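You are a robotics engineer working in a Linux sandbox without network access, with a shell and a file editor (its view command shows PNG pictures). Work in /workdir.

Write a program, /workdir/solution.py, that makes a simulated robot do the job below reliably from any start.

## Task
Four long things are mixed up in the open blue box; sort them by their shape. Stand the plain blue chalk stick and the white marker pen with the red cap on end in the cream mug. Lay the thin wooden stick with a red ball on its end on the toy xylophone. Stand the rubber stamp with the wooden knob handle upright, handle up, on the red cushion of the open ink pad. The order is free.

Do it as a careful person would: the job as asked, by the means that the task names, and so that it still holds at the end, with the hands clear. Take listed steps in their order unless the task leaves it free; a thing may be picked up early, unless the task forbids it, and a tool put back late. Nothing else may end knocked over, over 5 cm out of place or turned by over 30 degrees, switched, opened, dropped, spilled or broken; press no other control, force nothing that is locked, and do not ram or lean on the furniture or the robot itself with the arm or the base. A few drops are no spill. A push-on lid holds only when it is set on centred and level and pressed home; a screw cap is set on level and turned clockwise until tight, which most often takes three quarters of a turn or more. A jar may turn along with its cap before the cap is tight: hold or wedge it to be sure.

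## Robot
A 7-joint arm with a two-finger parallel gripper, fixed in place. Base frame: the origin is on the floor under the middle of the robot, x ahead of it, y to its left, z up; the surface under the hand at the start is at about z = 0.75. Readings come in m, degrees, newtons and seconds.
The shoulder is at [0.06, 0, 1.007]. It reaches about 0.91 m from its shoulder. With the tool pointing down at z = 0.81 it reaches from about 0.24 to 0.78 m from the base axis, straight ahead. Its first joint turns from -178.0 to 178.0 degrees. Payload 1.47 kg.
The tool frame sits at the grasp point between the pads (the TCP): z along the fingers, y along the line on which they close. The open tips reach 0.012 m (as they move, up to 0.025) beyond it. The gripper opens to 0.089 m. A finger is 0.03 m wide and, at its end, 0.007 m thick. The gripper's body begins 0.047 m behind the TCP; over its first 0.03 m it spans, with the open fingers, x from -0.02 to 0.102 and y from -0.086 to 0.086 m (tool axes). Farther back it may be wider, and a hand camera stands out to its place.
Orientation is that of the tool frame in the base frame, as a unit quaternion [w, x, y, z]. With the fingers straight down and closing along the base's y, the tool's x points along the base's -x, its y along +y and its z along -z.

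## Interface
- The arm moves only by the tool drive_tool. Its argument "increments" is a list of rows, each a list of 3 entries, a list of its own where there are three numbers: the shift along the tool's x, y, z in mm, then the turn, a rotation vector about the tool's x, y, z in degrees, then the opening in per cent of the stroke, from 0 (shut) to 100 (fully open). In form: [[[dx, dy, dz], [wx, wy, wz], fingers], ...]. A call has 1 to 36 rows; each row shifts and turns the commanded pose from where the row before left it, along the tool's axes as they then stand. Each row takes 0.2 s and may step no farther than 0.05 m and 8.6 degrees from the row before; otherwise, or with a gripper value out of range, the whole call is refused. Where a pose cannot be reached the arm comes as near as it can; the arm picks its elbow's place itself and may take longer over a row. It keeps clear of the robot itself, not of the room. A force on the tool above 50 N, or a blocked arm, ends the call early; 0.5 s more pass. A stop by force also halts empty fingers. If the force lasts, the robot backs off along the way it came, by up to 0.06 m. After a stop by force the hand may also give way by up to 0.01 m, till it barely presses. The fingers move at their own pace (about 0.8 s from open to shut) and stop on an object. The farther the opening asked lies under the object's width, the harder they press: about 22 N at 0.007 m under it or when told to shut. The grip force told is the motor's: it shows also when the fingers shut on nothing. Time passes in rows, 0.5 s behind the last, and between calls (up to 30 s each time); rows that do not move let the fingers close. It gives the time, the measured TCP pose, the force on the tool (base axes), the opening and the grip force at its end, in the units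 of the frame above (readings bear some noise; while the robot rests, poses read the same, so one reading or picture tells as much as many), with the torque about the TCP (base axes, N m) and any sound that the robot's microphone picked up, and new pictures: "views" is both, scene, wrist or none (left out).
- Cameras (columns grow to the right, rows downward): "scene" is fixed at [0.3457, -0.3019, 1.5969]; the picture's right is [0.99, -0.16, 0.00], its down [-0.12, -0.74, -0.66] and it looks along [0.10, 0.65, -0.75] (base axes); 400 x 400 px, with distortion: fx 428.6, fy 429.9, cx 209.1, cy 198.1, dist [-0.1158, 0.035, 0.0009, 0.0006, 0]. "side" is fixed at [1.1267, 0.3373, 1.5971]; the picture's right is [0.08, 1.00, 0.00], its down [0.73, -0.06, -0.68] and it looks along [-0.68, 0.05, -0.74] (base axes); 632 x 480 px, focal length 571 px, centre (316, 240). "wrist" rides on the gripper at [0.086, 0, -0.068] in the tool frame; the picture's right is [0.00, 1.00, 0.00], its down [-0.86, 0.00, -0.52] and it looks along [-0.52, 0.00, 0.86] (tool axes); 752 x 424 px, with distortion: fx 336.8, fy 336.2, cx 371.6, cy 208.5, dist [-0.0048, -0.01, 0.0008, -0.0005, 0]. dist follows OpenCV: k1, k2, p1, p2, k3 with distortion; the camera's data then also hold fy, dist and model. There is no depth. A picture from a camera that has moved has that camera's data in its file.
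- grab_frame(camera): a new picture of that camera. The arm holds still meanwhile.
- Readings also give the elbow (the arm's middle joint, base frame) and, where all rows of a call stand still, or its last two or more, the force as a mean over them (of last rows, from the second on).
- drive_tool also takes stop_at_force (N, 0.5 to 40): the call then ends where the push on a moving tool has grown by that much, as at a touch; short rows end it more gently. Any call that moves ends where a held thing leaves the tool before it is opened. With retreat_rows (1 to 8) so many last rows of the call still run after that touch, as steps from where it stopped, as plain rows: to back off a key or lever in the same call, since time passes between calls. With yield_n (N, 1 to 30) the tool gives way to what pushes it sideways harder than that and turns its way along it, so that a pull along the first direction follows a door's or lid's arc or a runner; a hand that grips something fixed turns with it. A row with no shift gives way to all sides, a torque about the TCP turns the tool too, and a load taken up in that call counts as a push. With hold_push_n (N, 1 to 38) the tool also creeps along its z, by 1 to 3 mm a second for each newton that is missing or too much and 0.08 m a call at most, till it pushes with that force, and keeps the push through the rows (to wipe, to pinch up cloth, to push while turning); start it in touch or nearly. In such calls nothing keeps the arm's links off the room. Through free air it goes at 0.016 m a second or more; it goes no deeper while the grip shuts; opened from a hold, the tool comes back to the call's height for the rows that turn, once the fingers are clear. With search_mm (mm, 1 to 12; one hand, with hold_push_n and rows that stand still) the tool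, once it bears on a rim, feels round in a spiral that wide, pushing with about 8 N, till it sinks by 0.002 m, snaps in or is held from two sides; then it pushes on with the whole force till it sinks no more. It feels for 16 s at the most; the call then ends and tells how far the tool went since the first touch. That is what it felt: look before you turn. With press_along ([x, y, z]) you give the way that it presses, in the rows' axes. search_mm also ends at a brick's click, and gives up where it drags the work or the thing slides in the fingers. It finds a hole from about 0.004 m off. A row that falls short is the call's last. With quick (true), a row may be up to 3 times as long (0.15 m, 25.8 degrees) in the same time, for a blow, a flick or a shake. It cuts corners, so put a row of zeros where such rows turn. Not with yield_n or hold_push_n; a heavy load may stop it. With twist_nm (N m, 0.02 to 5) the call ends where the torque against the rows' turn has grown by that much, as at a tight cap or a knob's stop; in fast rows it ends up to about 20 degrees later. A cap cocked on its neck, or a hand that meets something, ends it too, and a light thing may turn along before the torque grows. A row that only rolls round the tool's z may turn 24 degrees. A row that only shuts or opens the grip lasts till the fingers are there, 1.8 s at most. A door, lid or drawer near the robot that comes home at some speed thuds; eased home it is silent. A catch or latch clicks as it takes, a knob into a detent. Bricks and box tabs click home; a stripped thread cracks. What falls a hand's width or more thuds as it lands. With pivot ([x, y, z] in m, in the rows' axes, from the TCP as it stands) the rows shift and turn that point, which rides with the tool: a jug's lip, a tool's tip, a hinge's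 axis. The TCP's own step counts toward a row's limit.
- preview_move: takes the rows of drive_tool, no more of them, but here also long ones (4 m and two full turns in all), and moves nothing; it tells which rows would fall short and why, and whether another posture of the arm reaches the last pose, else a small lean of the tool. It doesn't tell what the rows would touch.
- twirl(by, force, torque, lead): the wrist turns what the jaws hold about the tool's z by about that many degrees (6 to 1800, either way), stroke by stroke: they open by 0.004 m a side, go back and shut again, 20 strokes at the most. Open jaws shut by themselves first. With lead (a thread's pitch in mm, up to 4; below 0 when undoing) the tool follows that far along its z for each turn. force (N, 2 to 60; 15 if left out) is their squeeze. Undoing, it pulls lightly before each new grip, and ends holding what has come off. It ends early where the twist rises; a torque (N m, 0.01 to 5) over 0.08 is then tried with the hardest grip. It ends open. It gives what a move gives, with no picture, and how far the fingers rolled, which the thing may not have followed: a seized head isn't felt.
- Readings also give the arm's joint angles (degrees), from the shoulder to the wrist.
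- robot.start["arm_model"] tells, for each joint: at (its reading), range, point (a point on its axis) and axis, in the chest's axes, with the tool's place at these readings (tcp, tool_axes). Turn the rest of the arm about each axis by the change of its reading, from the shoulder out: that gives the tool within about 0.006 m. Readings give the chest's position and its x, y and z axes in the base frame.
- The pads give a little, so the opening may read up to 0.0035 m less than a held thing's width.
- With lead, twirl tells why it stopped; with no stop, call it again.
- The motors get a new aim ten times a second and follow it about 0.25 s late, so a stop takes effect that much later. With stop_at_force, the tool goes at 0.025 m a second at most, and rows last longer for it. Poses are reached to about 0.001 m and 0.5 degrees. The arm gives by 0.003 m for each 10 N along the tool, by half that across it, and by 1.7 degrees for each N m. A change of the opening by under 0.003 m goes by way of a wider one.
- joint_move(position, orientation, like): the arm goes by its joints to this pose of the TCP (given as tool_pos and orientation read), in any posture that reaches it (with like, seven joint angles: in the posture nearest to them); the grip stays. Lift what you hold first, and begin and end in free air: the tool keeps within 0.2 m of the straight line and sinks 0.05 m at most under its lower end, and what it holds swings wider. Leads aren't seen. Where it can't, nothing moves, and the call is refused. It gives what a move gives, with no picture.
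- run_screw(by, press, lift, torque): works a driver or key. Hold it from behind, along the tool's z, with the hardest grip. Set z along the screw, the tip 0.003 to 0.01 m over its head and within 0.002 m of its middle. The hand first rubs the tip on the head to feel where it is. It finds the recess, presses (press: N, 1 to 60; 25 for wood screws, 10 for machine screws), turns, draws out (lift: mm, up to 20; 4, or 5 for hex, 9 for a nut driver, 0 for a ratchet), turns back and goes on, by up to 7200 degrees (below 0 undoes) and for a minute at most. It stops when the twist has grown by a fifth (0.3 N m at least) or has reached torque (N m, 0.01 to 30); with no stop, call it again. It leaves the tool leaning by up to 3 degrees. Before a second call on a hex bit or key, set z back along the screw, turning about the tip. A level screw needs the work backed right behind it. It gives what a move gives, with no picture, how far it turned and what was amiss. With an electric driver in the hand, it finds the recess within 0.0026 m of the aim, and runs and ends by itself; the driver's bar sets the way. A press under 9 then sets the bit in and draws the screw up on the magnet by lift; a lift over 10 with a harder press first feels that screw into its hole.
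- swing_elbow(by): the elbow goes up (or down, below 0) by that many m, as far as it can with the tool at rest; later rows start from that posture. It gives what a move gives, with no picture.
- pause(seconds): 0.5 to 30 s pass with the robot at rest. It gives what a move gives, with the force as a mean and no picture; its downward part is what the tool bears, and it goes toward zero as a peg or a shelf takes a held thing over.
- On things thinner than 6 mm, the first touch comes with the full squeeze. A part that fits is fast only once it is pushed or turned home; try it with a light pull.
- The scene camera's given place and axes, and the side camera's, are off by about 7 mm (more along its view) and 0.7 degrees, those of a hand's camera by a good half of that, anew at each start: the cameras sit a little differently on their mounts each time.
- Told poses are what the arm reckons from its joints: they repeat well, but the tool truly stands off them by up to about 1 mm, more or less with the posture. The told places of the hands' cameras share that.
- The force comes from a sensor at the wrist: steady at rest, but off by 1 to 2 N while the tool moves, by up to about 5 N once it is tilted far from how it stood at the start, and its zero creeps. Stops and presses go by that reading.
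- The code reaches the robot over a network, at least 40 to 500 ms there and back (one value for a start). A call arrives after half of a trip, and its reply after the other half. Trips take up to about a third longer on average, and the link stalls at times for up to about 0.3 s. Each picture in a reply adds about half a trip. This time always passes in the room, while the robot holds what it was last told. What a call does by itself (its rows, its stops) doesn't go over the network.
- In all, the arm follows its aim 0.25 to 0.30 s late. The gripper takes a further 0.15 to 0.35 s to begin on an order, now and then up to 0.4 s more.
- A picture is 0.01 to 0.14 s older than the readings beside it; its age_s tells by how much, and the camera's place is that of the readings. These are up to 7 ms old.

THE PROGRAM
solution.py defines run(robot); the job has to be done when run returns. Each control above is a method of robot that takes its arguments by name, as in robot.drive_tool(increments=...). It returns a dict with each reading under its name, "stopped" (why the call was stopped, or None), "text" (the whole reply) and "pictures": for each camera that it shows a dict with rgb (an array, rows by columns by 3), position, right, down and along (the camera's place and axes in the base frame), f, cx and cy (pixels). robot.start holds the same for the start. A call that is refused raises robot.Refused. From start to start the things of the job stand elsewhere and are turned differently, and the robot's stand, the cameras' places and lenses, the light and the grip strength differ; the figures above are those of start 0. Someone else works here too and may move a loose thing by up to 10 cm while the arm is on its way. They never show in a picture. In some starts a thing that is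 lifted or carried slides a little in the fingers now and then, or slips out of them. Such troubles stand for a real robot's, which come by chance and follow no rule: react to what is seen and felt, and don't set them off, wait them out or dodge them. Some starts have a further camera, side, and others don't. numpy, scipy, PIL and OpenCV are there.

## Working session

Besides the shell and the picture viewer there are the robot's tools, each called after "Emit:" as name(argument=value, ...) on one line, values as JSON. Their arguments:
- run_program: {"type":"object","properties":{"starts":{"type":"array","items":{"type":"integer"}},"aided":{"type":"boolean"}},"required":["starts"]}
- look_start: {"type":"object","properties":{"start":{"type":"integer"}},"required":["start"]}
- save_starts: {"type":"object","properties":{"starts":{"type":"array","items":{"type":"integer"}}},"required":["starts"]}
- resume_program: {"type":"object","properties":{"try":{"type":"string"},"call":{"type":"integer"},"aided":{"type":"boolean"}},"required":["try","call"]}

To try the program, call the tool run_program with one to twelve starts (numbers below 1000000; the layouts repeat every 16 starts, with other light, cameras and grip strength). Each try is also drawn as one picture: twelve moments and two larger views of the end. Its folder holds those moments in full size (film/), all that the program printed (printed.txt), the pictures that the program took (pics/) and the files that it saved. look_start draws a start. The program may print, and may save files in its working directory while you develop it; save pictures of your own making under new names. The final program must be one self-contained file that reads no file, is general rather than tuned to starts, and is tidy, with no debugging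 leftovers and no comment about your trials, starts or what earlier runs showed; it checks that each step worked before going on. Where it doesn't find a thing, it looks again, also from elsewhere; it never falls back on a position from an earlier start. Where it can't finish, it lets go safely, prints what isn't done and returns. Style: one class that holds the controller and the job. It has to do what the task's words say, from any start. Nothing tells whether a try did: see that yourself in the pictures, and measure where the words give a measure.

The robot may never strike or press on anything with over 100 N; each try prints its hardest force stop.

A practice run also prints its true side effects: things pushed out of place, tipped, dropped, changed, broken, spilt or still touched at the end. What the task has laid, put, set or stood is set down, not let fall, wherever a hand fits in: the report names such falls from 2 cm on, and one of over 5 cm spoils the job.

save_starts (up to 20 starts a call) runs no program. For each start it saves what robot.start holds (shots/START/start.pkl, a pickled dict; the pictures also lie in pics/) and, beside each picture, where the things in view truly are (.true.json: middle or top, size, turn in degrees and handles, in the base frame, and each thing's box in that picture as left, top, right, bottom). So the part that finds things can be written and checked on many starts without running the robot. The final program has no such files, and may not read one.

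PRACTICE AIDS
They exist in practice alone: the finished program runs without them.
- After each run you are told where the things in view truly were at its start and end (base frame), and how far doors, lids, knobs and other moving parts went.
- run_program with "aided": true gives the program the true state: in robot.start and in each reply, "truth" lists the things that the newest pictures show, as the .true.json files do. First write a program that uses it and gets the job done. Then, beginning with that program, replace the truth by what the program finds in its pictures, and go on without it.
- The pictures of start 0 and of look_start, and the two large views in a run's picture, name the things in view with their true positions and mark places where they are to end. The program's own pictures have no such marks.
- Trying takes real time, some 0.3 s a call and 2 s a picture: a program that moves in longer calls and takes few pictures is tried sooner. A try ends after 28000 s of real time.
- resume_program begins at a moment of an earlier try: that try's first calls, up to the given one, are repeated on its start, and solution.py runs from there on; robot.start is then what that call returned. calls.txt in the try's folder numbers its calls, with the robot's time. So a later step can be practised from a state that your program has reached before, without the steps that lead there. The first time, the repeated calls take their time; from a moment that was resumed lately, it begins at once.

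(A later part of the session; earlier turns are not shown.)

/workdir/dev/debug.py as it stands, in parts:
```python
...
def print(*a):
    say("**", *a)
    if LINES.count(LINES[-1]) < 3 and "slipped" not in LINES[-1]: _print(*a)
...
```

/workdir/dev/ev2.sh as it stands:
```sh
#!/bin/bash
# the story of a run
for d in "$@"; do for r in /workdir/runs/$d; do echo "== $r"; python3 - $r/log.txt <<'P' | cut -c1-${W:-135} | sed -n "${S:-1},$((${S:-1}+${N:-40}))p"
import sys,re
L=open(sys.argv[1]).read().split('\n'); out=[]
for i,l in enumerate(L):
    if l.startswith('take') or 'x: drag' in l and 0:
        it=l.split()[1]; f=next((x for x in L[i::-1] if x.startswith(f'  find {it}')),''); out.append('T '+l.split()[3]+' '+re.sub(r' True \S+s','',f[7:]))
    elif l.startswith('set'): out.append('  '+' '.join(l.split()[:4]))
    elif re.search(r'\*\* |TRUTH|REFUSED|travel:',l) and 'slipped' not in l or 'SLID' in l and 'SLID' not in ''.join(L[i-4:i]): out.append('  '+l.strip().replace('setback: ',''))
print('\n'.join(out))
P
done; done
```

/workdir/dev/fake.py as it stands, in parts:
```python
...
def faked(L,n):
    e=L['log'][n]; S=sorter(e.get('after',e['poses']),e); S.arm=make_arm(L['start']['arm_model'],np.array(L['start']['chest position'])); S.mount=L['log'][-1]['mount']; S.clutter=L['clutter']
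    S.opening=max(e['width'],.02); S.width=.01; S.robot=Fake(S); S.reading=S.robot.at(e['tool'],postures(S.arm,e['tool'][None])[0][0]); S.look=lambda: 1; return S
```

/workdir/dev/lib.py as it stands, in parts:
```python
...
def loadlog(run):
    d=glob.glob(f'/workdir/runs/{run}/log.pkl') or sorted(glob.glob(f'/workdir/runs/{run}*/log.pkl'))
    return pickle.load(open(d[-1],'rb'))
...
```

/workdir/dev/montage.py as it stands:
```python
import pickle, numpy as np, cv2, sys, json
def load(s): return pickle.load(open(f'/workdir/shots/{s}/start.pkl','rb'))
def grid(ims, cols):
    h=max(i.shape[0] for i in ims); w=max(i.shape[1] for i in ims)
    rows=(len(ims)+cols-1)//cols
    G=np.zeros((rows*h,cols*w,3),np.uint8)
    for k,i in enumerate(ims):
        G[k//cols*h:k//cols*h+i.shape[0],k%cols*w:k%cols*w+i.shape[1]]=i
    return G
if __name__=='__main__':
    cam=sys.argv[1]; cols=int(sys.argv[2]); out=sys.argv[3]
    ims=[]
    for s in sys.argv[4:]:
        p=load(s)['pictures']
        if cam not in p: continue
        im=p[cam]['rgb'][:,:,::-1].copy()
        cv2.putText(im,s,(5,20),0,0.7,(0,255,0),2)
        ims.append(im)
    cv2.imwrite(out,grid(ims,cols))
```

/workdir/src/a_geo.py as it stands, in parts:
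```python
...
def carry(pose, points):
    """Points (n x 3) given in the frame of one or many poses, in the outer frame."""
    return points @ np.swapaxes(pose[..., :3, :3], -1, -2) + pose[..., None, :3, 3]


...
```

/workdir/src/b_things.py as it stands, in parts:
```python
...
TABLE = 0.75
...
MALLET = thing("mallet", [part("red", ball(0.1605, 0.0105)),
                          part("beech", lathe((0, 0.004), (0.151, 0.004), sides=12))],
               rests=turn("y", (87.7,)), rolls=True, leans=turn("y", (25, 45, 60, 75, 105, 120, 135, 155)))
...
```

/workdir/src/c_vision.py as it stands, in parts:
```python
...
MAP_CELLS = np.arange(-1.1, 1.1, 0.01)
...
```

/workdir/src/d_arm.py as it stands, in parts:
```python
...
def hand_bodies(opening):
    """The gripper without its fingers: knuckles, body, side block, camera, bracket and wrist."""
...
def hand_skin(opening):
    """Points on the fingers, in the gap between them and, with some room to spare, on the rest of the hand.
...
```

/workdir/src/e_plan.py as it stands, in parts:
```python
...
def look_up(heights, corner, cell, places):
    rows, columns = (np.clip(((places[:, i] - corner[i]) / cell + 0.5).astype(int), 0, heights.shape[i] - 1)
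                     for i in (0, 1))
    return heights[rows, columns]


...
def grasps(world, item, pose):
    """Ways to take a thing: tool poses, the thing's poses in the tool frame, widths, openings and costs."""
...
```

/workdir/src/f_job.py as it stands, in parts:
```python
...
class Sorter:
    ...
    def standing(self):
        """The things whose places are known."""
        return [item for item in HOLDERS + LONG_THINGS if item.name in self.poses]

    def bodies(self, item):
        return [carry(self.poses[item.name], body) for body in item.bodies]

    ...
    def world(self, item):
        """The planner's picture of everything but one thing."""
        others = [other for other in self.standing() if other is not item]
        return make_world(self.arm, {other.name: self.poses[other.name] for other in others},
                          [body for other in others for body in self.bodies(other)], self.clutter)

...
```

Emit:
run_program(starts=[27,28,29,30,31,32,33,34], aided=true)

```text
start 27: the program ran to its end; ended at 566 s after 208 calls; force stops 0; side effects: none; picture: runs/020_start27/film.png
truly, at the start (base frame, m): chalk stick middle [0.535, 0.225, 0.802], turned -90.0 degrees; rubber stamp middle [0.47, 0.215, 0.793], turned -90.0 degrees; ink pad top [0.278, 0.734, 0.764], turned -91.0 degrees; marker pen middle [0.5, 0.3, 0.763], turned 0.0 degrees; xylophone mallet middle [0.5, 0.372, 0.765], turned -32.0 degrees; toy xylophone middle [0.735, 0.276, 0.771], turned -161.0 degrees; song book middle [0.661, 0.02, 0.756], turned -102.0 degrees; mug middle [0.333, -0.092, 0.797], turned -28.0 degrees; gift box middle [0.5, 0.3, 0.798], turned -90.0 degrees; nail polish bottle cap middle [0.631, -0.217, 0.795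], turned -90.0 degrees; nail polish bottle cap middle [0.673, -0.205, 0.795], turned -90.0 degrees; nail polish bottle cap middle [0.658, -0.232, 0.795], turned -90.0 degrees; nail polish bottle cap middle [0.625, -0.247, 0.795], turned -90.0 degrees; nail polish bottle middle [0.631, -0.217, 0.786], turned -90.0 degrees; nail polish bottle middle [0.673, -0.205, 0.786], turned -90.0 degrees; nail polish bottle cap middle [0.601, -0.268, 0.795], turned -90.0 degrees
truly, at the end (base frame, m): chalk stick middle [0.316, -0.089, 0.805], turned -100.0 degrees; rubber stamp middle [0.279, 0.733, 0.803], turned 90.0 degrees; ink pad top [0.278, 0.734, 0.764], turned -91.0 degrees; marker pen middle [0.316, -0.064, 0.824], turned -144.0 degrees; xylophone mallet middle [0.726, 0.278, 0.799], turned 110.0 degrees; toy xylophone middle [0.735, 0.276, 0.771], turned -161.0 degrees; mug middle [0.333, -0.092, 0.797], turned -28.0 degrees; rice cake bag middle [0.436, -0.289, 0.764], turned -167.0 degrees; rice cake bag middle [0.502, -0.34, 0.791], turned 179.0 degrees; rice cake bag middle [0.38, -0.439, 0.783], turned -134.0 degrees; bath crayon pack middle [0.332, -0.453, 0.759], turned -155.0 degrees; nail polish bottle cap middle [0.577, -0.289, 0.795], turned -90.0 degrees; nail polish bottle cap middle [0.601, -0.268, 0.795], turned -90.0 degrees; nail polish bottle middle [0.577, -0.289, 0.786], turned -90.0 degrees; nail polish bottle cap middle [0.625, -0.247, 0.795], turned -90.0 degrees; nail polish bottle cap middle [0.631, -0.217, 0.795], turned -90.0 degrees
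truly, parts that move: rear wheels turns from 0 (shut) to 360 (open) degrees: -0 at the start, -0 to -0 on the way, -0 at the end; front wheels turns from 0 (shut) to 360 (open) degrees: -0 at the start, -0 to -0 on the way, -0 at the end
all four things are in their places
end t 565.6 calls 208 pics 81 cpu 32

start 28: the program ran to its end; ended at 432 s after 199 calls; force stops 0; side effects: none; picture: runs/020_start28/film.png
truly, at the start (base frame, m): chalk stick middle [0.485, 0.225, 0.802], turned -90.0 degrees; rubber stamp middle [0.42, 0.215, 0.793], turned -90.0 degrees; ink pad top [0.272, 0.532, 0.764], turned -105.0 degrees; marker pen middle [0.45, 0.3, 0.763], turned 0.0 degrees; xylophone mallet middle [0.45, 0.372, 0.765], turned -32.0 degrees; toy xylophone middle [0.719, 0.264, 0.771], turned -92.0 degrees; gift box middle [0.45, 0.3, 0.798], turned -90.0 degrees; mug middle [0.312, 0.076, 0.797], turned -158.0 degrees; ink pad middle [0.307, 0.522, 0.758], turned -105.0 degrees
truly, at the end (base frame, m): chalk stick middle [0.33, 0.074, 0.805], turned -65.0 degrees; rubber stamp middle [0.274, 0.532, 0.803], turned -106.0 degrees; ink pad top [0.272, 0.532, 0.764], turned -105.0 degrees; marker pen middle [0.322, 0.099, 0.824], turned -76.0 degrees; xylophone mallet middle [0.712, 0.265, 0.802], turned -4.0 degrees; toy xylophone middle [0.719, 0.264, 0.771], turned -92.0 degrees; mug middle [0.313, 0.074, 0.797], turned -157.0 degrees; song book middle [0.611, 0.02, 0.756], turned -102.0 degrees; gift box middle [0.45, 0.3, 0.798], turned -90.0 degrees; nail polish bottle cap middle [0.581, -0.217, 0.795], turned -90.0 degrees; rice cake bag middle [0.386, -0.289, 0.764], turned -167.0 degrees; nail polish bottle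 cap middle [0.575, -0.247, 0.795], turned -90.0 degrees; nail polish bottle cap middle [0.551, -0.268, 0.795], turned -90.0 degrees; nail polish bottle cap middle [0.527, -0.289, 0.795], turned -90.0 degrees; nail polish bottle middle [0.581, -0.217, 0.786], turned -90.0 degrees; nail polish bottle cap middle [0.623, -0.205, 0.795], turned -90.0 degrees
truly, parts that move: rear wheels turns from 0 (shut) to 360 (open) degrees: -0 at the start, -0 to -0 on the way, -0 at the end; front wheels turns from 0 (shut) to 360 (open) degrees: -0 at the start, -0 to -0 on the way, -0 at the end
all four things are in their places
end t 431.7 calls 199 pics 81 cpu 31

start 29: the program ran to its end; ended at 947 s after 402 calls; force stops 0; side effects: none; picture: runs/020_start29/film.png
truly, at the start (base frame, m): chalk stick middle [0.485, 0.175, 0.802], turned -90.0 degrees; mug top [0.333, -0.018, 0.757], turned -16.0 degrees; rubber stamp middle [0.42, 0.165, 0.793], turned -90.0 degrees; ink pad top [0.291, 0.584, 0.764], turned -45.0 degrees; marker pen middle [0.45, 0.25, 0.763], turned 0.0 degrees; xylophone mallet middle [0.45, 0.322, 0.765], turned -32.0 degrees; toy xylophone middle [0.702, 0.295, 0.771], turned 146.0 degrees; ink pad middle [0.316, 0.61, 0.758], turned -45.0 degrees; gift box middle [0.45, 0.25, 0.798], turned -90.0 degrees; gift box lid middle [0.599, 0.57, 0.839], turned -88.0 degrees; gift box middle [0.599, 0.57, 0.798], turned -88.0 degrees
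truly, at the end (base frame, m): chalk stick middle [0.334, -0.025, 0.805], turned -81.0 degrees; mug top [0.333, -0.02, 0.757], turned -16.0 degrees; rubber stamp middle [0.292, 0.583, 0.803], turned -43.0 degrees; ink pad top [0.291, 0.584, 0.764], turned -45.0 degrees; marker pen middle [0.325, -0.003, 0.824], turned -63.0 degrees; xylophone mallet middle [0.707, 0.299, 0.801], turned 59.0 degrees; toy xylophone middle [0.702, 0.295, 0.771], turned 146.0 degrees; mug middle [0.35, -0.025, 0.797], turned -16.0 degrees; rice cake bag middle [0.386, -0.339, 0.764], turned -167.0 degrees; nail polish bottle cap middle [0.581, -0.267, 0.795], turned -90.0 degrees; rice cake bag middle [0.452, -0.39, 0.791], turned 179.0 degrees; nail polish bottle middle [0.581, -0.267, 0.786], turned -90.0 degrees; nail polish bottle cap middle [0.623, -0.255, 0.795], turned -90.0 degrees; song book middle [0.611, -0.03, 0.756], turned -102.0 degrees; nail polish bottle middle [0.623, -0.255, 0.786], turned -90.0 degrees; gift box middle [0.45, 0.25, 0.798], turned -90.0 degrees
truly, parts that move: rear wheels turns from 0 (shut) to 360 (open) degrees: -0 at the start, -0 to -0 on the way, -0 at the end; front wheels turns from 0 (shut) to 360 (open) degrees: -0 at the start, -0 to -0 on the way, -0 at the end
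setback: a move has ended early: stopped in row 6: the force on the tool changed by as much as was asked; the commanded pose now lies on the row's line, as far along as the tool got
setback: a move has ended early: stopped in row 7: the force on the tool changed by as much as was asked; the commanded pose now lies on the row's line, as far along as the tool got
setback: a move has ended early: stopped in row 4: the force on the tool changed by as much as was asked; the commanded pose now lies on the row's line, as far along as the tool got
setback: a move has ended early: stopped in row 6: the force on the tool changed by as much as was asked; the commanded pose now lies on the row's line, as far along as the tool got
setback: the marker has moved
setback: the way planned for the marker no longer fits
all four things are in their places
end t 946.3 calls 402 pics 155 cpu 59

start 30: the program ran to its end; ended at 485 s after 238 calls; force stops 0; side effects: none; picture: runs/020_start30/film.png
truly, at the start (base frame, m): chalk stick middle [0.485, 0.275, 0.802], turned -90.0 degrees; mug top [0.387, 0.102, 0.757], turned -78.0 degrees; rubber stamp middle [0.42, 0.265, 0.793], turned -90.0 degrees; ink pad top [0.326, 0.802, 0.764], turned 70.0 degrees; marker pen middle [0.45, 0.35, 0.763], turned 0.0 degrees; xylophone mallet middle [0.45, 0.422, 0.765], turned -32.0 degrees; toy xylophone middle [0.7, 0.31, 0.771], turned 152.0 degrees; gift box middle [0.45, 0.35, 0.798], turned -90.0 degrees
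truly, at the end (base frame, m): chalk stick middle [0.39, 0.107, 0.805], turned -105.0 degrees; rubber stamp middle [0.332, 0.801, 0.803], turned 85.0 degrees; ink pad top [0.326, 0.802, 0.764], turned 70.0 degrees; marker pen middle [0.384, 0.079, 0.824], turned 91.0 degrees; xylophone mallet middle [0.702, 0.315, 0.802], turned -118.0 degrees; toy xylophone middle [0.7, 0.31, 0.771], turned 152.0 degrees; mug middle [0.391, 0.084, 0.797], turned -78.0 degrees; nail polish bottle cap middle [0.581, -0.167, 0.795], turned -90.0 degrees; nail polish bottle cap middle [0.551, -0.218, 0.795], turned -90.0 degrees; nail polish bottle cap middle [0.575, -0.197, 0.795], turned -90.0 degrees; rice cake bag middle [0.386, -0.239, 0.764], turned -167.0 degrees; nail polish bottle cap middle [0.527, -0.239, 0.795], turned -90.0 degrees; nail polish bottle cap middle [0.623, -0.155, 0.795], turned -90.0 degrees; nail polish bottle middle [0.581, -0.167, 0.786], turned -90.0 degrees; song book middle [0.611, 0.07, 0.756], turned -102.0 degrees; nail polish bottle cap middle [0.608, -0.182, 0.795], turned -90.0 degrees
truly, parts that move: rear wheels turns from 0 (shut) to 360 (open) degrees: -0 at the start, -0 to -0 on the way, -0 at the end; front wheels turns from 0 (shut) to 360 (open) degrees: -0 at the start, -0 to -0 on the way, -0 at the end; kitchen scale tare button slides from 0 (shut) to 2 (open) mm: -0 at the start, -0 to -0 on the way, -0 at the end
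setback: the way planned for the chalk no longer fits
all four things are in their places
end t 485.3 calls 238 pics 91 cpu 35

start 31: the program ran to its end; ended at 484 s after 226 calls; force stops 0; side effects: none; picture: runs/020_start31/film.png
truly, at the start (base frame, m): chalk stick middle [0.485, 0.225, 0.802], turned -90.0 degrees; mug top [0.252, 0.006, 0.757], turned 55.0 degrees; rubber stamp middle [0.42, 0.215, 0.793], turned -90.0 degrees; ink pad top [0.324, 0.665, 0.764], turned -41.0 degrees; marker pen middle [0.45, 0.3, 0.763], turned 0.0 degrees; xylophone mallet middle [0.45, 0.372, 0.765], turned -32.0 degrees; toy xylophone middle [0.703, 0.371, 0.771], turned -100.0 degrees; mug middle [0.262, 0.021, 0.797], turned 55.0 degrees; song book middle [0.611, 0.02, 0.756], turned -102.0 degrees; nail polish bottle cap middle [0.581, -0.217, 0.795], turned -90.0 degrees; nail polish bottle cap middle [0.623, -0.205, 0.795], turned -90.0 degrees; nail polish bottle cap middle [0.575, -0.247, 0.795], turned -90.0 degrees; nail polish bottle cap middle [0.608, -0.232, 0.795], turned -90.0 degrees; nail polish bottle cap middle [0.551, -0.268, 0.795], turned -90.0 degrees; nail polish bottle middle [0.581, -0.217, 0.786], turned -90.0 degrees; nail polish bottle cap middle [0.527, -0.289, 0.795], turned -90.0 degrees
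truly, at the end (base frame, m): chalk stick middle [0.255, 0.012, 0.805], turned -88.0 degrees; mug top [0.252, 0.006, 0.757], turned 55.0 degrees; rubber stamp middle [0.323, 0.665, 0.803], turned 137.0 degrees; ink pad top [0.324, 0.665, 0.764], turned -41.0 degrees; marker pen middle [0.249, -0.016, 0.824], turned 130.0 degrees; xylophone mallet middle [0.695, 0.369, 0.802], turned 170.0 degrees; toy xylophone middle [0.703, 0.371, 0.771], turned -100.0 degrees; mug middle [0.262, 0.021, 0.797], turned 55.0 degrees; rice cake bag middle [0.386, -0.289, 0.764], turned -167.0 degrees; rice cake bag middle [0.452, -0.34, 0.791], turned 179.0 degrees; nail polish bottle cap middle [0.527, -0.289, 0.795], turned -90.0 degrees; nail polish bottle cap middle [0.551, -0.268, 0.795], turned -90.0 degrees; rice cake bag middle [0.33, -0.439, 0.783], turned -134.0 degrees; nail polish bottle middle [0.527, -0.289, 0.786], turned -90.0 degrees; nail polish bottle cap middle [0.581, -0.217, 0.795], turned -90.0 degrees; nail polish bottle cap middle [0.575, -0.247, 0.795], turned -90.0 degrees
truly, parts that move: rear wheels turns from 0 (shut) to 360 (open) degrees: -0 at the start, -0 to -0 on the way, -0 at the end; front wheels turns from 0 (shut) to 360 (open) degrees: -0 at the start, -0 to -0 on the way, -0 at the end
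setback: the stamp has moved
all four things are in their places
end t 484.3 calls 226 pics 84 cpu 35

start 32: the program ran to its end; ended at 489 s after 222 calls; force stops 0; side effects: none; picture: runs/020_start32/film.png
truly, at the start (base frame, m): chalk stick middle [0.485, 0.275, 0.802], turned -90.0 degrees; mug top [0.271, 0.18, 0.757], turned -74.0 degrees; rubber stamp middle [0.42, 0.265, 0.793], turned -90.0 degrees; ink pad top [0.34, 0.74, 0.764], turned -135.0 degrees; marker pen middle [0.45, 0.35, 0.763], turned 0.0 degrees; xylophone mallet middle [0.45, 0.422, 0.765], turned -32.0 degrees; toy xylophone middle [0.653, 0.26, 0.771], turned -105.0 degrees; mug middle [0.276, 0.163, 0.797], turned -74.0 degrees; gift box middle [0.45, 0.35, 0.798], turned -90.0 degrees
truly, at the end (base frame, m): chalk stick middle [0.277, 0.176, 0.805], turned -36.0 degrees; rubber stamp middle [0.339, 0.739, 0.803], turned -138.0 degrees; ink pad top [0.34, 0.739, 0.764], turned -135.0 degrees; marker pen middle [0.254, 0.191, 0.824], turned -82.0 degrees; xylophone mallet middle [0.647, 0.263, 0.802], turned -17.0 degrees; toy xylophone middle [0.653, 0.26, 0.771], turned -105.0 degrees; mug middle [0.277, 0.162, 0.797], turned -74.0 degrees; gift box middle [0.45, 0.35, 0.798], turned -90.0 degrees; song book middle [0.611, 0.07, 0.756], turned -102.0 degrees; rice cake bag middle [0.386, -0.239, 0.764], turned -167.0 degrees; nail polish bottle cap middle [0.581, -0.167, 0.795], turned -90.0 degrees
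truly, parts that move: rear wheels turns from 0 (shut) to 360 (open) degrees: -0 at the start, -0 to -0 on the way, -0 at the end; front wheels turns from 0 (shut) to 360 (open) degrees: -0 at the start, -0 to -0 on the way, -0 at the end
setback: a move has ended early: stopped in row 9: the force on the tool changed by as much as was asked; the commanded pose now lies on the row's line, as far along as the tool got
all four things are in their places
end t 489.3 calls 222 pics 87 cpu 35

start 33: the program ran to its end; ended at 536 s after 221 calls; force stops 0; side effects: none; picture: runs/020_start33/film.png
truly, at the start (base frame, m): chalk stick middle [0.535, 0.225, 0.802], turned -90.0 degrees; mug top [0.313, 0.221, 0.757], turned -40.0 degrees; rubber stamp middle [0.47, 0.215, 0.793], turned -90.0 degrees; ink pad top [0.371, 0.696, 0.764], turned -81.0 degrees; marker pen middle [0.5, 0.3, 0.763], turned 0.0 degrees; xylophone mallet middle [0.5, 0.372, 0.765], turned -32.0 degrees; toy xylophone middle [0.74, 0.318, 0.771], turned 84.0 degrees; mug middle [0.327, 0.209, 0.797], turned -40.0 degrees; gift box middle [0.5, 0.3, 0.798], turned -90.0 degrees
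truly, at the end (base frame, m): chalk stick middle [0.312, 0.227, 0.805], turned -64.0 degrees; rubber stamp middle [0.372, 0.695, 0.803], turned 98.0 degrees; ink pad top [0.371, 0.696, 0.764], turned -81.0 degrees; marker pen middle [0.321, 0.201, 0.824], turned 113.0 degrees; xylophone mallet middle [0.744, 0.316, 0.802], turned 173.0 degrees; toy xylophone middle [0.74, 0.318, 0.771], turned 84.0 degrees; mug middle [0.327, 0.209, 0.797], turned -40.0 degrees; gift box middle [0.5, 0.3, 0.798], turned -90.0 degrees; song book middle [0.661, 0.02, 0.756], turned -102.0 degrees
truly, parts that move: rear wheels turns from 0 (shut) to 360 (open) degrees: -0 at the start, -0 to -0 on the way, -0 at the end; front wheels turns from 0 (shut) to 360 (open) degrees: -0 at the start, -0 to -0 on the way, -0 at the end
all four things are in their places
end t 536.0 calls 221 pics 84 cpu 34

start 34: the program ran to its end; ended at 472 s after 200 calls; force stops 0; side effects: none; picture: runs/020_start34/film.png
truly, at the start (base frame, m): chalk stick middle [0.485, 0.175, 0.802], turned -90.0 degrees; mug top [0.446, -0.09, 0.757], turned -78.0 degrees; rubber stamp middle [0.42, 0.165, 0.793], turned -90.0 degrees; ink pad top [0.347, 0.535, 0.764], turned -148.0 degrees; marker pen middle [0.45, 0.25, 0.763], turned 0.0 degrees; xylophone mallet middle [0.45, 0.322, 0.765], turned -32.0 degrees; toy xylophone middle [0.681, 0.202, 0.771], turned 94.0 degrees; gift box middle [0.45, 0.25, 0.798], turned -90.0 degrees; ink pad middle [0.366, 0.504, 0.758], turned -148.0 degrees; gift box lid middle [0.599, 0.57, 0.839], turned -88.0 degrees; gift box middle [0.599, 0.57, 0.798], turned -88.0 degrees
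truly, at the end (base frame, m): chalk stick middle [0.449, -0.085, 0.805], turned -106.0 degrees; rubber stamp middle [0.346, 0.534, 0.803], turned -148.0 degrees; ink pad top [0.347, 0.535, 0.764], turned -148.0 degrees; marker pen middle [0.441, -0.109, 0.824], turned -90.0 degrees; xylophone mallet middle [0.687, 0.202, 0.802], turned -176.0 degrees; toy xylophone middle [0.681, 0.202, 0.771], turned 94.0 degrees; mug middle [0.45, -0.107, 0.797], turned -78.0 degrees; nail polish bottle cap middle [0.527, -0.339, 0.795], turned -90.0 degrees; rice cake bag middle [0.386, -0.339, 0.764], turned -167.0 degrees; nail polish bottle cap middle [0.551, -0.318, 0.795], turned -90.0 degrees; nail polish bottle cap middle [0.581, -0.267, 0.795], turned -90.0 degrees; nail polish bottle cap middle [0.575, -0.297, 0.795], turned -90.0 degrees; rice cake bag middle [0.452, -0.39, 0.791], turned 179.0 degrees; nail polish bottle middle [0.527, -0.339, 0.786], turned -90.0 degrees; nail polish bottle cap middle [0.608, -0.282, 0.795], turned -90.0 degrees; nail polish bottle middle [0.551, -0.318, 0.786], turned -90.0 degrees
truly, parts that move: rear wheels turns from 0 (shut) to 360 (open) degrees: -0 at the start, -0 to -0 on the way, -0 at the end; front wheels turns from 0 (shut) to 360 (open) degrees: -0 at the start, -0 to -0 on the way, -0 at the end
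all four things are in their places
end t 471.6 calls 200 pics 78 cpu 32
```

```bash
cd /workdir; N=40 dev/ev2.sh '020_start29' '020_start3[012]'; grep -n "stopped\|^set\|^take" runs/020_start29/log.txt | cut -c1-170 | head -50
```

```text
== /workdir/runs/020_start29
  travel: off 0.3mm 0.4deg joints [15.5, -0.8, -11.3, 114.9, 37.2, 81.8, -130.0] planned [   3.   -1.    1.  115.   37.   82. -130.]
T 34 chalk v[13, 14] 0.72/1.00 [0.485 0.176 0.802] up 1.00 err [-0.2  1.1 -0. ] tilt 0
  set chalk call 43
T 65 stamp v[25, 26] 0.94/1.00 [0.42  0.166 0.793] up 1.00 err [-0.4  1.1 -0. ] tilt 0
  set stamp call 74
  SLID stamp v34 base [ 3.3 -2.   1.7] tool [-2.2  3.3 -1.4] tilt 7 up 1.00
T 96 mallet v[37, 38] 0.96/1.00 [0.45  0.323 0.761] up 0.04 err [-0.3  0.6 -0. ] tilt 0
  set mallet call 105
T 119 mallet v[48, 49] 0.87/0.96 [0.622 0.383 0.757] up 0.04 err [-1.6  3.1  1. ] tilt 43
  ** a move has ended early: stopped in row 6: the force on the tool changed by as much as was asked; the commanded pose now lies on th
T 135 mallet v[54, 55] 0.88/0.96 [0.622 0.383 0.757] up 0.04 err [-1.9  3.   1. ] tilt 43
  ** a move has ended early: stopped in row 7: the force on the tool changed by as much as was asked; the commanded pose now lies on th
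T 151 mallet v[60, 61] 0.88/0.98 [0.622 0.383 0.757] up 0.04 err [-1.6  2.7  1. ] tilt 43
  ** a move has ended early: stopped in row 4: the force on the tool changed by as much as was asked; the commanded pose now lies on th
T 167 mallet v[66, 67] 0.87/0.97 [0.622 0.383 0.757] up 0.04 err [-1.7  2.8  1. ] tilt 43
  ** a move has ended early: stopped in row 6: the force on the tool changed by as much as was asked; the commanded pose now lies on th
T 183 mallet v[72, 73] 0.88/0.98 [0.622 0.383 0.757] up 0.04 err [-1.7  2.9  1. ] tilt 43
  set mallet call 192
T 214 marker v[82, 83] 0.89/1.00 [0.449 0.252 0.763] up 0.00 err [-0.6  1.9 -0. ] tilt 0
  set marker call 223
T 243 marker v[92, 93] 0.86/1.00 [0.449 0.202 0.763] up 0.00 err [1.3 0.7 0. ] tilt 0
T 265 marker v[100, 101] 0.85/1.00 [0.449 0.203 0.763] up -0.00 err [ 1.3  0.9 -0. ] tilt 0
  TRUTH marker pen moved [  8. 113.   0.] between v105 and v106
T 286 marker v[108, 109] 0.85/1.00 [0.457 0.316 0.763] up 0.00 err [ 0.7  1.1 -0. ] tilt 18
  TRUTH marker pen moved [ -8. -64.   0.] between v112 and v113
  ** the marker has moved
T 305 marker v[116, 117] 0.88/1.00 [0.449 0.252 0.763] up 0.00 err [ 0.7  1.4 -0. ] tilt 18
  set marker call 314
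T 333 marker v[126, 127] 0.87/1.00 [0.45  0.199 0.763] up -0.00 err [-1.6  0.3 -0. ] tilt 18
  set marker call 342
  ** the way planned for the marker no longer fits
  set marker call 358
  ** all four things are in their places
  ** end t 946.3 calls 402 pics 155 cpu 59
== /workdir/runs/020_start30
T 26 chalk v[9, 10] 0.69/1.00 [0.485 0.275 0.802] up 1.00 err [ 0.1  0.5 -0. ] tilt 0
  SLID chalk v15 base [-2.9 -0.3 -8.4] tool [-2.9  0.3  8.4] tilt 1 up 1.00
  set chalk call 35
  ** the way planned for the chalk no longer fits
  set chalk call 44
T 67 stamp v[24, 25] 0.94/1.00 [0.42  0.266 0.793] up 1.00 err [ 0.1  0.7 -0. ] tilt 0
  set stamp call 78
T 107 mallet v[39, 40] 0.97/1.00 [0.45  0.422 0.761] up 0.04 err [-0.3  0.2 -0. ] tilt 0
  set mallet call 116
T 126 mallet v[46, 47] 0.98/0.72 [0.488 0.426 0.81 ] up 0.63 err [ 1.3 -0.3  0.4] tilt 37
  set mallet call 135
T 158 marker v[58, 59] 0.86/1.00 [0.45  0.351 0.763] up 0.00 err [-0.1  1.5 -0. ] tilt 0
  set marker call 167
T 185 marker v[68, 69] 0.85/1.00 [0.451 0.3   0.763] up 0.00 err [-1.5  0.3 -0. ] tilt 0
  set marker call 194
  ** all four things are in their places
  ** end t 485.3 calls 238 pics 91 cpu 35
== /workdir/runs/020_start31
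T 26 chalk v[9, 10] 0.70/1.00 [0.485 0.225 0.802] up 1.00 err [-0.  -0.3 -0. ] tilt 0
  set chalk call 35
T 59 stamp v[21, 22] 0.94/1.00 [0.42  0.215 0.793] up 1.00 err [-0.  -0.1 -0. ] tilt 0
  ** the stamp has moved
T 75 stamp v[27, 28] 0.94/1.00 [0.42  0.215 0.793] up 1.00 err [ 0.  -0.1 -0. ] tilt 0
  set stamp call 84
T 106 mallet v[39, 40] 0.96/1.00 [0.45  0.371 0.761] up 0.04 err [ 0.3 -0.5 -0. ] tilt 0
  set mallet call 115
T 139 marker v[51, 52] 0.89/1.00 [0.45  0.3   0.763] up 0.00 err [ 0.3  0.5 -0. ] tilt 0
  travel: off 0.8mm 0.3deg joints [27.3, 1.6, 14.1, 128.7, -8.4, 43.9, 47.8] planned [ 42.   2.  -0. 129.  -8.  44.  47.]
  set marker call 149
T 169 marker v[61, 62] 0.87/1.00 [0.45  0.248 0.763] up 0.00 err [-1.3 -0.4 -0. ] tilt 0
  set marker call 179
  [call 189] REFUSED it found no way there; nothing moved {'position': [0.273783613552791, -0.1272679644262045, 0.9665113135161096], 'o
  [call 190] REFUSED it found no way there; nothing moved {'position': [0.2995253681373167, -0.08692484017228748, 0.9868817326922954], 
  SLID marker v73 base [ 6.4 -4.8 -1.9] tool [ 5.7 -2.3 -5.5] tilt 90 up 0.99
  ** all four things are in their places
  ** end t 484.3 calls 226 pics 84 cpu 35
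== /workdir/runs/020_start32
T 27 chalk v[9, 10] 0.71/1.00 [0.486 0.275 0.802] up 1.00 err [ 0.6  0.4 -0. ] tilt 0
  set chalk call 36
T 58 stamp v[21, 22] 0.94/1.00 [0.421 0.266 0.793] up 1.00 err [ 0.5  0.7 -0. ] tilt 0
  set stamp call 67
T 89 mallet v[33, 34] 0.97/1.00 [0.45  0.422 0.761] up 0.04 err [ 0.2  0.2 -0. ] tilt 0
  set mallet call 98
  SLID mallet v43 base [ 1.3  3.8 -1.8] tool [-0.3 -4.1  1.8] tilt 17 up 0.04
T 127 marker v[48, 49] 0.89/1.00 [0.451 0.351 0.763] up 0.00 err [ 0.6  1.1 -0. ] tilt 0
  ** a move has ended early: stopped in row 9: the force on the tool changed by as much as was asked; the commanded pose now lies on th
  TRUTH marker pen moved [ 14. -27.   0.] between v53 and v54
T 143 marker v[54, 55] 0.88/1.00 [0.464 0.324 0.763] up -0.00 err [ 0.3  1.3 -0. ] tilt 0
  set marker call 152
T 171 marker v[64, 65] 0.86/1.00 [0.45  0.3   0.763] up -0.00 err [-1.1  0.2 -0. ] tilt 0
  set marker call 180
  ** all four things are in their places
  ** end t 489.3 calls 222 pics 87 cpu 35
18:take chalk call 34 t=73
22:set chalk call 43 t=93 lean 8 w=0.0199 grip=27.9
27:   [call 49 t=111.7] stopped: stopped in row 26: the force on the tool changed b F=[0.6, -0.4, 0.2] w=0.0195 z=0.8483
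35:take stamp call 65 t=150
39:set stamp call 74 t=169 lean 8 w=0.0309 grip=27.9
44:   [call 80 t=188.5] stopped: stopped in row 27: the force on the tool changed b F=[0.5, -0.1, 0.6] w=0.0304 z=0.8329
53:take mallet call 96 t=216
57:set mallet call 105 t=239 lean 20 w=0.008 grip=27.9
58:   [call 106 t=242.2] stopped: the held thing left the tool; the commanded pose i F=[-0.1, -0.2, -0.9] w=0.0 z=0.9193
66:take mallet call 119 t=265
69:   [call 125 t=278.8] stopped: stopped in row 6: the force on the tool changed by F=[1.1, -0.1, 0.6] w=0.0315 z=0.8079
70:** setback: a move has ended early: stopped in row 6: the force on the tool changed by as much as was asked; the commanded pose now lies on the row's line, as far alon
75:take mallet call 135 t=296
78:   [call 141 t=312.1] stopped: stopped in row 7: the force on the tool changed by F=[1.0, -0.2, 0.2] w=0.0315 z=0.8057
79:** setback: a move has ended early: stopped in row 7: the force on the tool changed by as much as was asked; the commanded pose now lies on the row's line, as far alon
84:take mallet call 151 t=330
87:   [call 157 t=343.4] stopped: stopped in row 4: the force on the tool changed by F=[0.4, 0.1, 0.5] w=0.0319 z=0.8138
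88:** setback: a move has ended early: stopped in row 4: the force on the tool changed by as much as was asked; the commanded pose now lies on the row's line, as far alon
93:take mallet call 167 t=361
96:   [call 173 t=376.4] stopped: stopped in row 6: the force on the tool changed by F=[0.0, 0.3, 0.3] w=0.0315 z=0.8136
97:** setback: a move has ended early: stopped in row 6: the force on the tool changed by as much as was asked; the commanded pose now lies on the row's line, as far alon
102:take mallet call 183 t=394
106:set mallet call 192 t=415 lean 16 w=0.008 grip=27.4
111:   [call 198 t=431.9] stopped: stopped in row 30: the force on the tool changed b F=[0.0, 0.4, 0.7] w=0.008 z=0.8204
119:take marker call 214 t=465
123:set marker call 223 t=490 lean 8 w=0.0168 grip=27.7
126:   [call 231 t=513.5] stopped: stopped in row 27: the force on the tool changed b F=[0.4, -0.2, 0.2] w=0.0168 z=0.7872
132:take marker call 243 t=540
135:   [call 251 t=563.1] stopped: stopped in row 7: the held thing left the tool; th F=[0.2, 0.0, 1.0] w=0.0 z=0.8466
143:take marker call 265 t=592
154:take marker call 286 t=645
165:take marker call 305 t=688
169:set marker call 314 t=714 lean 8 w=0.0168 grip=28.0
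172:   [call 321 t=737.2] stopped: stopped in row 24: the force on the tool changed b F=[0.6, 0.4, 0.2] w=0.0168 z=0.7857
178:take marker call 333 t=764
182:set marker call 342 t=790 lean 32 w=0.0204 grip=28.4
190:set marker call 358 t=834 lean 51 w=0.0199 grip=28.5
197:   [call 375 t=877.3] stopped: stopped in row 29: the force on the tool changed b F=[0.7, -0.5, 0.3] w=0.0199 z=0.8813
```

```bash
cd /workdir; sed -n 57,104p runs/020_start29/log.txt | cut -c1-200 | grep -v "setback" | head -40; cat dev/sv.py | head -30; cd dev; python3 sv.py 2 020_start29:48,49,52,53
```

```text
set mallet call 105 t=239 lean 20 w=0.008 grip=27.9
   [call 106 t=242.2] stopped: the held thing left the tool; the commanded pose i F=[-0.1, -0.2, -0.9] w=0.0 z=0.9193
  find xylophone v[44, 45] True 0.3s 0.96/1.00 [0.702 0.297 0.77 ] up 1.00 err [-0.1  1.8 -1. ] tilt 0
  find mallet v[44, 45] True 0.2s 0.87/1.00 [0.622 0.383 0.757] up 0.04 err [-1.8  3.1  1. ] tilt 43
  find xylophone v[46, 47] True 0.2s 0.96/0.95 [0.702 0.297 0.77 ] up 1.00 err [ 0.1  1.6 -1. ] tilt 0
  find mallet v[46, 47] True 0.2s 0.85/1.00 [0.622 0.383 0.757] up 0.04 err [-1.8  3.   1. ] tilt 43
  find mallet v[48, 49] True 0.2s 0.87/0.96 [0.622 0.383 0.757] up 0.04 err [-1.6  3.1  1. ] tilt 43
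  find xylophone v[48, 49] True 0.3s 0.96/1.00 [0.702 0.297 0.77 ] up 1.00 err [ 0.1  1.7 -1. ] tilt 0
take mallet call 119 t=265
  confirm mallet v50 True 0.85/1.00 moved 0.2mm 0.1deg err [-1.9  3.1  1. ] tilt 43
  confirm mallet v51 True 0.79/1.00 moved 0.4mm 0.1deg err [-2.1  3.   1. ] tilt 43
   [call 125 t=278.8] stopped: stopped in row 6: the force on the tool changed by F=[1.1, -0.1, 0.6] w=0.0315 z=0.8079
  find xylophone v[52, 53] True 0.3s 0.95/1.00 [0.702 0.296 0.77 ] up 1.00 err [ 0.2  1.4 -1. ] tilt 0
  find mallet v[52, 53] True 0.2s 0.77/1.00 [0.622 0.383 0.757] up 0.04 err [-1.6  2.7  1. ] tilt 43
  find mallet v[54, 55] True 0.2s 0.88/0.96 [0.622 0.383 0.757] up 0.04 err [-1.9  3.   1. ] tilt 43
  find xylophone v[54, 55] True 0.3s 0.96/1.00 [0.702 0.297 0.77 ] up 1.00 err [-0.1  1.8 -1. ] tilt 0
take mallet call 135 t=296
  confirm mallet v56 True 0.87/1.00 moved 0.2mm 0.2deg err [-2.1  3.1  1. ] tilt 43
  confirm mallet v57 True 0.81/1.00 moved 0.2mm 0.1deg err [-2.   3.2  1. ] tilt 43
   [call 141 t=312.1] stopped: stopped in row 7: the force on the tool changed by F=[1.0, -0.2, 0.2] w=0.0315 z=0.8057
  find xylophone v[58, 59] True 0.3s 0.95/1.00 [0.702 0.296 0.77 ] up 1.00 err [-0.1  1.3 -1. ] tilt 0
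  find mallet v[58, 59] True 0.2s 0.78/1.00 [0.622 0.383 0.757] up 0.04 err [-1.8  2.5  1. ] tilt 43
  find mallet v[60, 61] True 0.3s 0.88/0.98 [0.622 0.383 0.757] up 0.04 err [-1.6  2.7  1. ] tilt 43
  find xylophone v[60, 61] True 0.4s 0.96/1.00 [0.702 0.296 0.77 ] up 1.00 err [ 0.   1.3 -1. ] tilt 0
take mallet call 151 t=330
  confirm mallet v62 True 0.90/1.00 moved 0.6mm 0.1deg err [-2.   3.3  1. ] tilt 43
  confirm mallet v63 True 0.82/0.92 moved 0.5mm 0.2deg err [-1.8  3.1  1. ] tilt 43
   [call 157 t=343.4] stopped: stopped in row 4: the force on the tool changed by F=[0.4, 0.1, 0.5] w=0.0319 z=0.8138
  find xylophone v[64, 65] True 0.3s 0.94/1.00 [0.702 0.296 0.77 ] up 1.00 err [ 0.3  1.4 -1. ] tilt 0
  find mallet v[64, 65] True 0.2s 0.79/1.00 [0.623 0.383 0.757] up 0.04 err [-1.4  2.8  1. ] tilt 43
  find mallet v[66, 67] True 0.2s 0.87/0.97 [0.622 0.383 0.757] up 0.04 err [-1.7  2.8  1. ] tilt 43
  find xylophone v[66, 67] True 0.3s 0.95/1.00 [0.702 0.297 0.77 ] up 1.00 err [ 0.2  1.6 -1. ] tilt 0
take mallet call 167 t=361
  confirm mallet v68 True 0.90/1.00 moved 0.7mm 0.0deg err [-2.1  3.4  1. ] tilt 43
  confirm mallet v69 True 0.83/0.96 moved 0.5mm 0.2deg err [-2.   3.2  1. ] tilt 43
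   [call 173 t=376.4] stopped: stopped in row 6: the force on the tool changed by F=[0.0, 0.3, 0.3] w=0.0315 z=0.8136
  find xylophone v[70, 71] True 0.3s 0.95/1.00 [0.702 0.296 0.77 ] up 1.00 err [-0.1  1.3 -1. ] tilt 0
  find mallet v[70, 71] True 0.2s 0.82/1.00 [0.622 0.383 0.757] up 0.04 err [-2.   2.6  1. ] tilt 43
  find mallet v[72, 73] True 0.3s 0.88/0.98 [0.622 0.383 0.757] up 0.04 err [-1.7  2.9  1. ] tilt 43
  find xylophone v[72, 73] True 0.3s 0.96/1.00 [0.702 0.297 0.77 ] up 1.00 err [ 0.1  1.5 -1. ] tilt 0
# sv.py cols run:n,n,n run:n ... : logged views with the believed outlines
from lib import *
ims=[]
for arg in sys.argv[2:]:
  run,ns=arg.split(':'); L=loadlog(run)
  for n in ns.split(','):
    n=int(n); v=view_of(L,n); e=v.e; P=e.get('after',e['poses']); items=[(ITEMS[k].parts,p) for k,p in P.items() if k!=e['load']]
    if e['load']: items.append((ITEMS[e['load']].parts,e['tool']@e['held']))
    im=draw(v,items)
    cv2.putText(im,f'{run[4:]} {n}',(8,24),0,.7,(0,255,255),2); ims.append(im)
cv2.imwrite('/workdir/dev/v.png',cv2.resize(grid(ims,int(sys.argv[1])),None,fx=.75,fy=.75,interpolation=cv2.INTER_AREA))
```

View /workdir/dev/v.png

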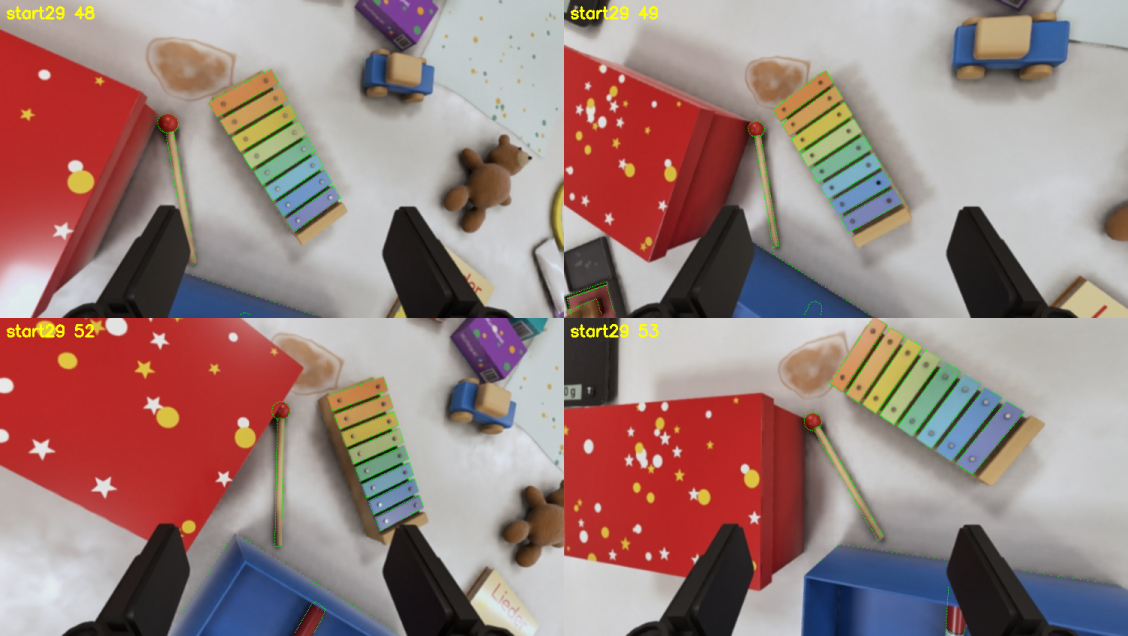

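```bash
cd /workdir/dev; cat fake.py; sed -n 1,40p lib.py
```

```text
from lib import *
class Refused(Exception): pass
class Fake:
    Refused=Refused
    def __init__(s,S): s.S=S; s.n=0
    def at(s,T,q): 
        s.n+=1; return dict(tool_pos=T[:3,3],orientation=np.roll(Rotation.from_matrix(T[:3,:3]).as_quat(),1),stopped=None,gripper_width=s.S.opening,**{'joint angles':np.array(q)})
    def joint_move(s,position,orientation,like): return s.at(tool_of(dict(tool_pos=position,orientation=orientation)),like)
    def drive_tool(s,increments,**k):
        T=s.S.tool
        for r in increments: T=T@twist(np.r_[np.array(r[0])/1e3,np.radians(r[1])])
        return s.at(T,postures(s.S.arm,T[None])[0][0])
def faked(L,n):
    e=L['log'][n]; S=sorter(e.get('after',e['poses']),e); S.arm=make_arm(L['start']['arm_model'],np.array(L['start']['chest position'])); S.mount=L['log'][-1]['mount']; S.clutter=L['clutter']
    S.opening=max(e['width'],.02); S.width=.01; S.robot=Fake(S); S.reading=S.robot.at(e['tool'],postures(S.arm,e['tool'][None])[0][0]); S.look=lambda: 1; return S
import sys,glob,json,pickle,time
sys.path.insert(0,'/workdir/dev')
from montage import grid,load
for f in sorted(glob.glob('/workdir/src/[a-f]_*.py')): exec(compile(open(f).read(),f,'exec'))
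np.set_printoptions(precision=4,suppress=True,linewidth=200)
def tool_of(r):
    q=r['orientation']; T=shift(*r['tool_pos']); T[:3,:3]=Rotation.from_quat([*q[1:],q[0]]).as_matrix(); return T
def truth_of(s):
    th={}
    for c in ['scene','wrist','side']:
        for t in json.load(open(f'/workdir/shots/{s%16}/pics/000_{c}.true.json'))['things']: th[t['name']]=t
    return th
def tobgr(v,k=200): return np.clip(v.image[:,:,::-1]*k,0,255).astype(np.uint8).copy()
def draw(v,items,k=1,im=None):
    if im is None: im=cv2.resize(tobgr(v),None,fx=k,fy=k,interpolation=cv2.INTER_CUBIC)
    for parts,pose in items:
        for p,pts,n in outline(v,parts,pose):
            for u in project(v,pts): cv2.circle(im,tuple(np.round((u+.5)*k-.5).astype(int).tolist()),0 if k<3 else 1,(0,255,0),-1)
    return im
M0=np.eye(4); M0[:3,:3]=Rotation.from_matrix(np.c_[[0,1,0],[-.856,0,-.517],[-.517,0,.856]]).as_matrix(); M0[:3,3]=[.0864,0,-.0672]
def dataset(pat='/workdir/runs/00[34]_*/data.pkl'):
    BOXP=[part('navy',cuboid((-.1365,.1365),(-.0865,.0865),(0,.097)))]
    for d in sorted(glob.glob(pat)):
        s=int(d.split('start')[1].split('/')[0]); D=pickle.load(open(d,'rb')); th=truth_of(s); w=None; V=[]
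        for t,r in D:
            w=table_white(r['pictures']['wrist']['rgb'],w); v=make_view(r['pictures']['wrist'],w); v.tag=t; V.append(v)
            v.pose=tool_of(r)@M0; v.tool=tool_of(r)
            v.clear=masked(v,[carry(v.tool,cuboid((-.015,.015),(sg*.0444,sg*.053),(-.03,.012))) for sg in(1,-1)]+[carry(v.tool,cuboid((-.015,.015),(sg*.0444,sg*.08),(-.05,-.025))) for sg in(1,-1)],margin=14).clear
        c=th['marker pen']['centre']; T=shift(c[0],c[1],.75)@turn('z',th['marker pen']['yaw']-90)
        C,P=fit_camera([v for v in V if v.tag in('box','survey')],BOXP,T)
        for v in V: v.pose=v.tool@M0@C
        yield s,V,th,T,C,P
def mugc(th):
    t=th['mug']
    if 'top' in t: return np.array(t['top'][:2])
    a=np.radians(t['yaw']); return np.array(t['centre'][:2])-0.0185*np.array([np.cos(a),np.sin(a)])
def padc(th):
    t=th['ink pad']
    if 'top' in t: return np.array(t['top'][:2])
    a=np.radians(t['yaw']-90); return np.array(t['centre'][:2])+0.0365*np.array([np.cos(a),np.sin(a)])
```

```bash
cd /workdir/dev; cat > t14.py <<'E'
from fake import *
L=loadlog('020_start29'); S=faked(L,49); W=S.world(MALLET)
H=grasps(W,MALLET,S.poses['mallet'])
pl=carry(H.tools,hand_skin(0.032)); d=(look_up(W.clutter,(MAP_CELLS[0],)*2,.01,pl.reshape(-1,3)).reshape(pl.shape[:2])-pl[...,2]).max(1)
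o=np.argsort(H.costs)[:14]
for i in o: print(round(H.costs[i],2),'sunk',round(d[i],3),H.tools[i][:3,3].round(3),H.tools[i][:3,2].round(2),H.tools[i][:3,0].round(2))
print('min cost w/o sunk',H.costs[d<=0].min() if (d<=0).any() else None, len(d))
for n in (51,57,63,69,75): print(n,L['log'][n]['tool'][:3,3].round(3),L['log'][n]['tool'][:3,2].round(2),L['log'][n]['tool'][:3,0].round(2))
im=np.clip((L['clutter']-TABLE)*2500,0,255).astype(np.uint8); im=cv2.applyColorMap(im,cv2.COLORMAP_JET); k=7
x0,y0=120,70; im=cv2.resize(im[x0:x0+90,y0:y0+135],None,fx=k,fy=k,interpolation=cv2.INTER_NEAREST)
def px(p): return ((((p[:,:2]+1.1)/.01-[x0,y0])+.5)*k)[:,::-1].astype(np.int32)
for it in S.standing():
    for b in S.bodies(it): cv2.polylines(im,[cv2.convexHull(px(b).copy())],True,(255,255,255),1)
for b in hand_bodies(.032): cv2.polylines(im,[cv2.convexHull(px(carry(L['log'][51]['tool'],b)).copy())],True,(0,0,0),1)
cv2.imwrite('v.png',im[::-1,::-1])
print([ (t['name'],t.get('centre'),t.get('size'),t.get('yaw')) for t in L['log'][49]['truth'] if 'gift' in t['name']])
E
python3 t14.py
```

```text
3.68 sunk 0.04 [0.619 0.381 0.78 ] [ 0.23  0.15 -0.96] [0.8  0.53 0.28]
3.76 sunk 0.048 [0.638 0.394 0.78 ] [ 0.23  0.15 -0.96] [0.8  0.53 0.28]
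3.86 sunk 0.038 [0.621 0.382 0.779] [ 0.12  0.08 -0.99] [0.83 0.55 0.14]
3.99 sunk 0.083 [0.637 0.393 0.781] [ 0.34  0.22 -0.91] [0.76 0.5  0.41]
4.09 sunk 0.038 [0.601 0.369 0.777] [-0.  0. -1.] [0.83 0.55 0.  ]
4.15 sunk 0.055 [0.64  0.395 0.779] [ 0.12  0.08 -0.99] [0.83 0.55 0.14]
4.16 sunk 0.048 [0.638 0.394 0.78 ] [ 0.23  0.15 -0.96] [0.8  0.53 0.28]
4.23 sunk 0.078 [0.64  0.392 0.783] [ 0.12  0.32 -0.94] [0.83 0.49 0.27]
4.25 sunk 0.082 [0.641 0.393 0.782] [ 0.    0.25 -0.97] [0.84 0.53 0.14]
4.27 sunk 0.036 [0.6   0.368 0.779] [ 0.12  0.08 -0.99] [0.83 0.55 0.14]
4.3 sunk 0.044 [0.622 0.383 0.777] [-0.  0. -1.] [0.83 0.55 0.  ]
4.42 sunk 0.038 [0.603 0.37  0.779] [-0.12 -0.08 -0.99] [ 0.83  0.55 -0.14]
4.45 sunk 0.075 [0.638 0.391 0.784] [ 0.23  0.38 -0.89] [0.8  0.44 0.4 ]
4.51 sunk 0.039 [0.619 0.381 0.78 ] [ 0.23  0.15 -0.96] [0.8  0.53 0.28]
min cost w/o sunk None 57
51 [0.619 0.381 0.819] [ 0.23  0.15 -0.96] [0.8  0.54 0.27]
57 [0.619 0.381 0.82 ] [ 0.23  0.15 -0.96] [0.8  0.53 0.27]
63 [0.638 0.394 0.82 ] [ 0.34  0.22 -0.91] [0.76 0.51 0.41]
69 [0.637 0.394 0.822] [ 0.33  0.23 -0.91] [0.76 0.5  0.4 ]
75 [0.618 0.381 0.821] [ 0.23  0.15 -0.96] [0.8  0.53 0.28]
[('gift box', [0.45, 0.25, 0.798], [0.273, 0.173, 0.097], -90.0), ('gift box lid', [0.599, 0.57, 0.839], [0.28, 0.18, 0.02], -88.0)]
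```

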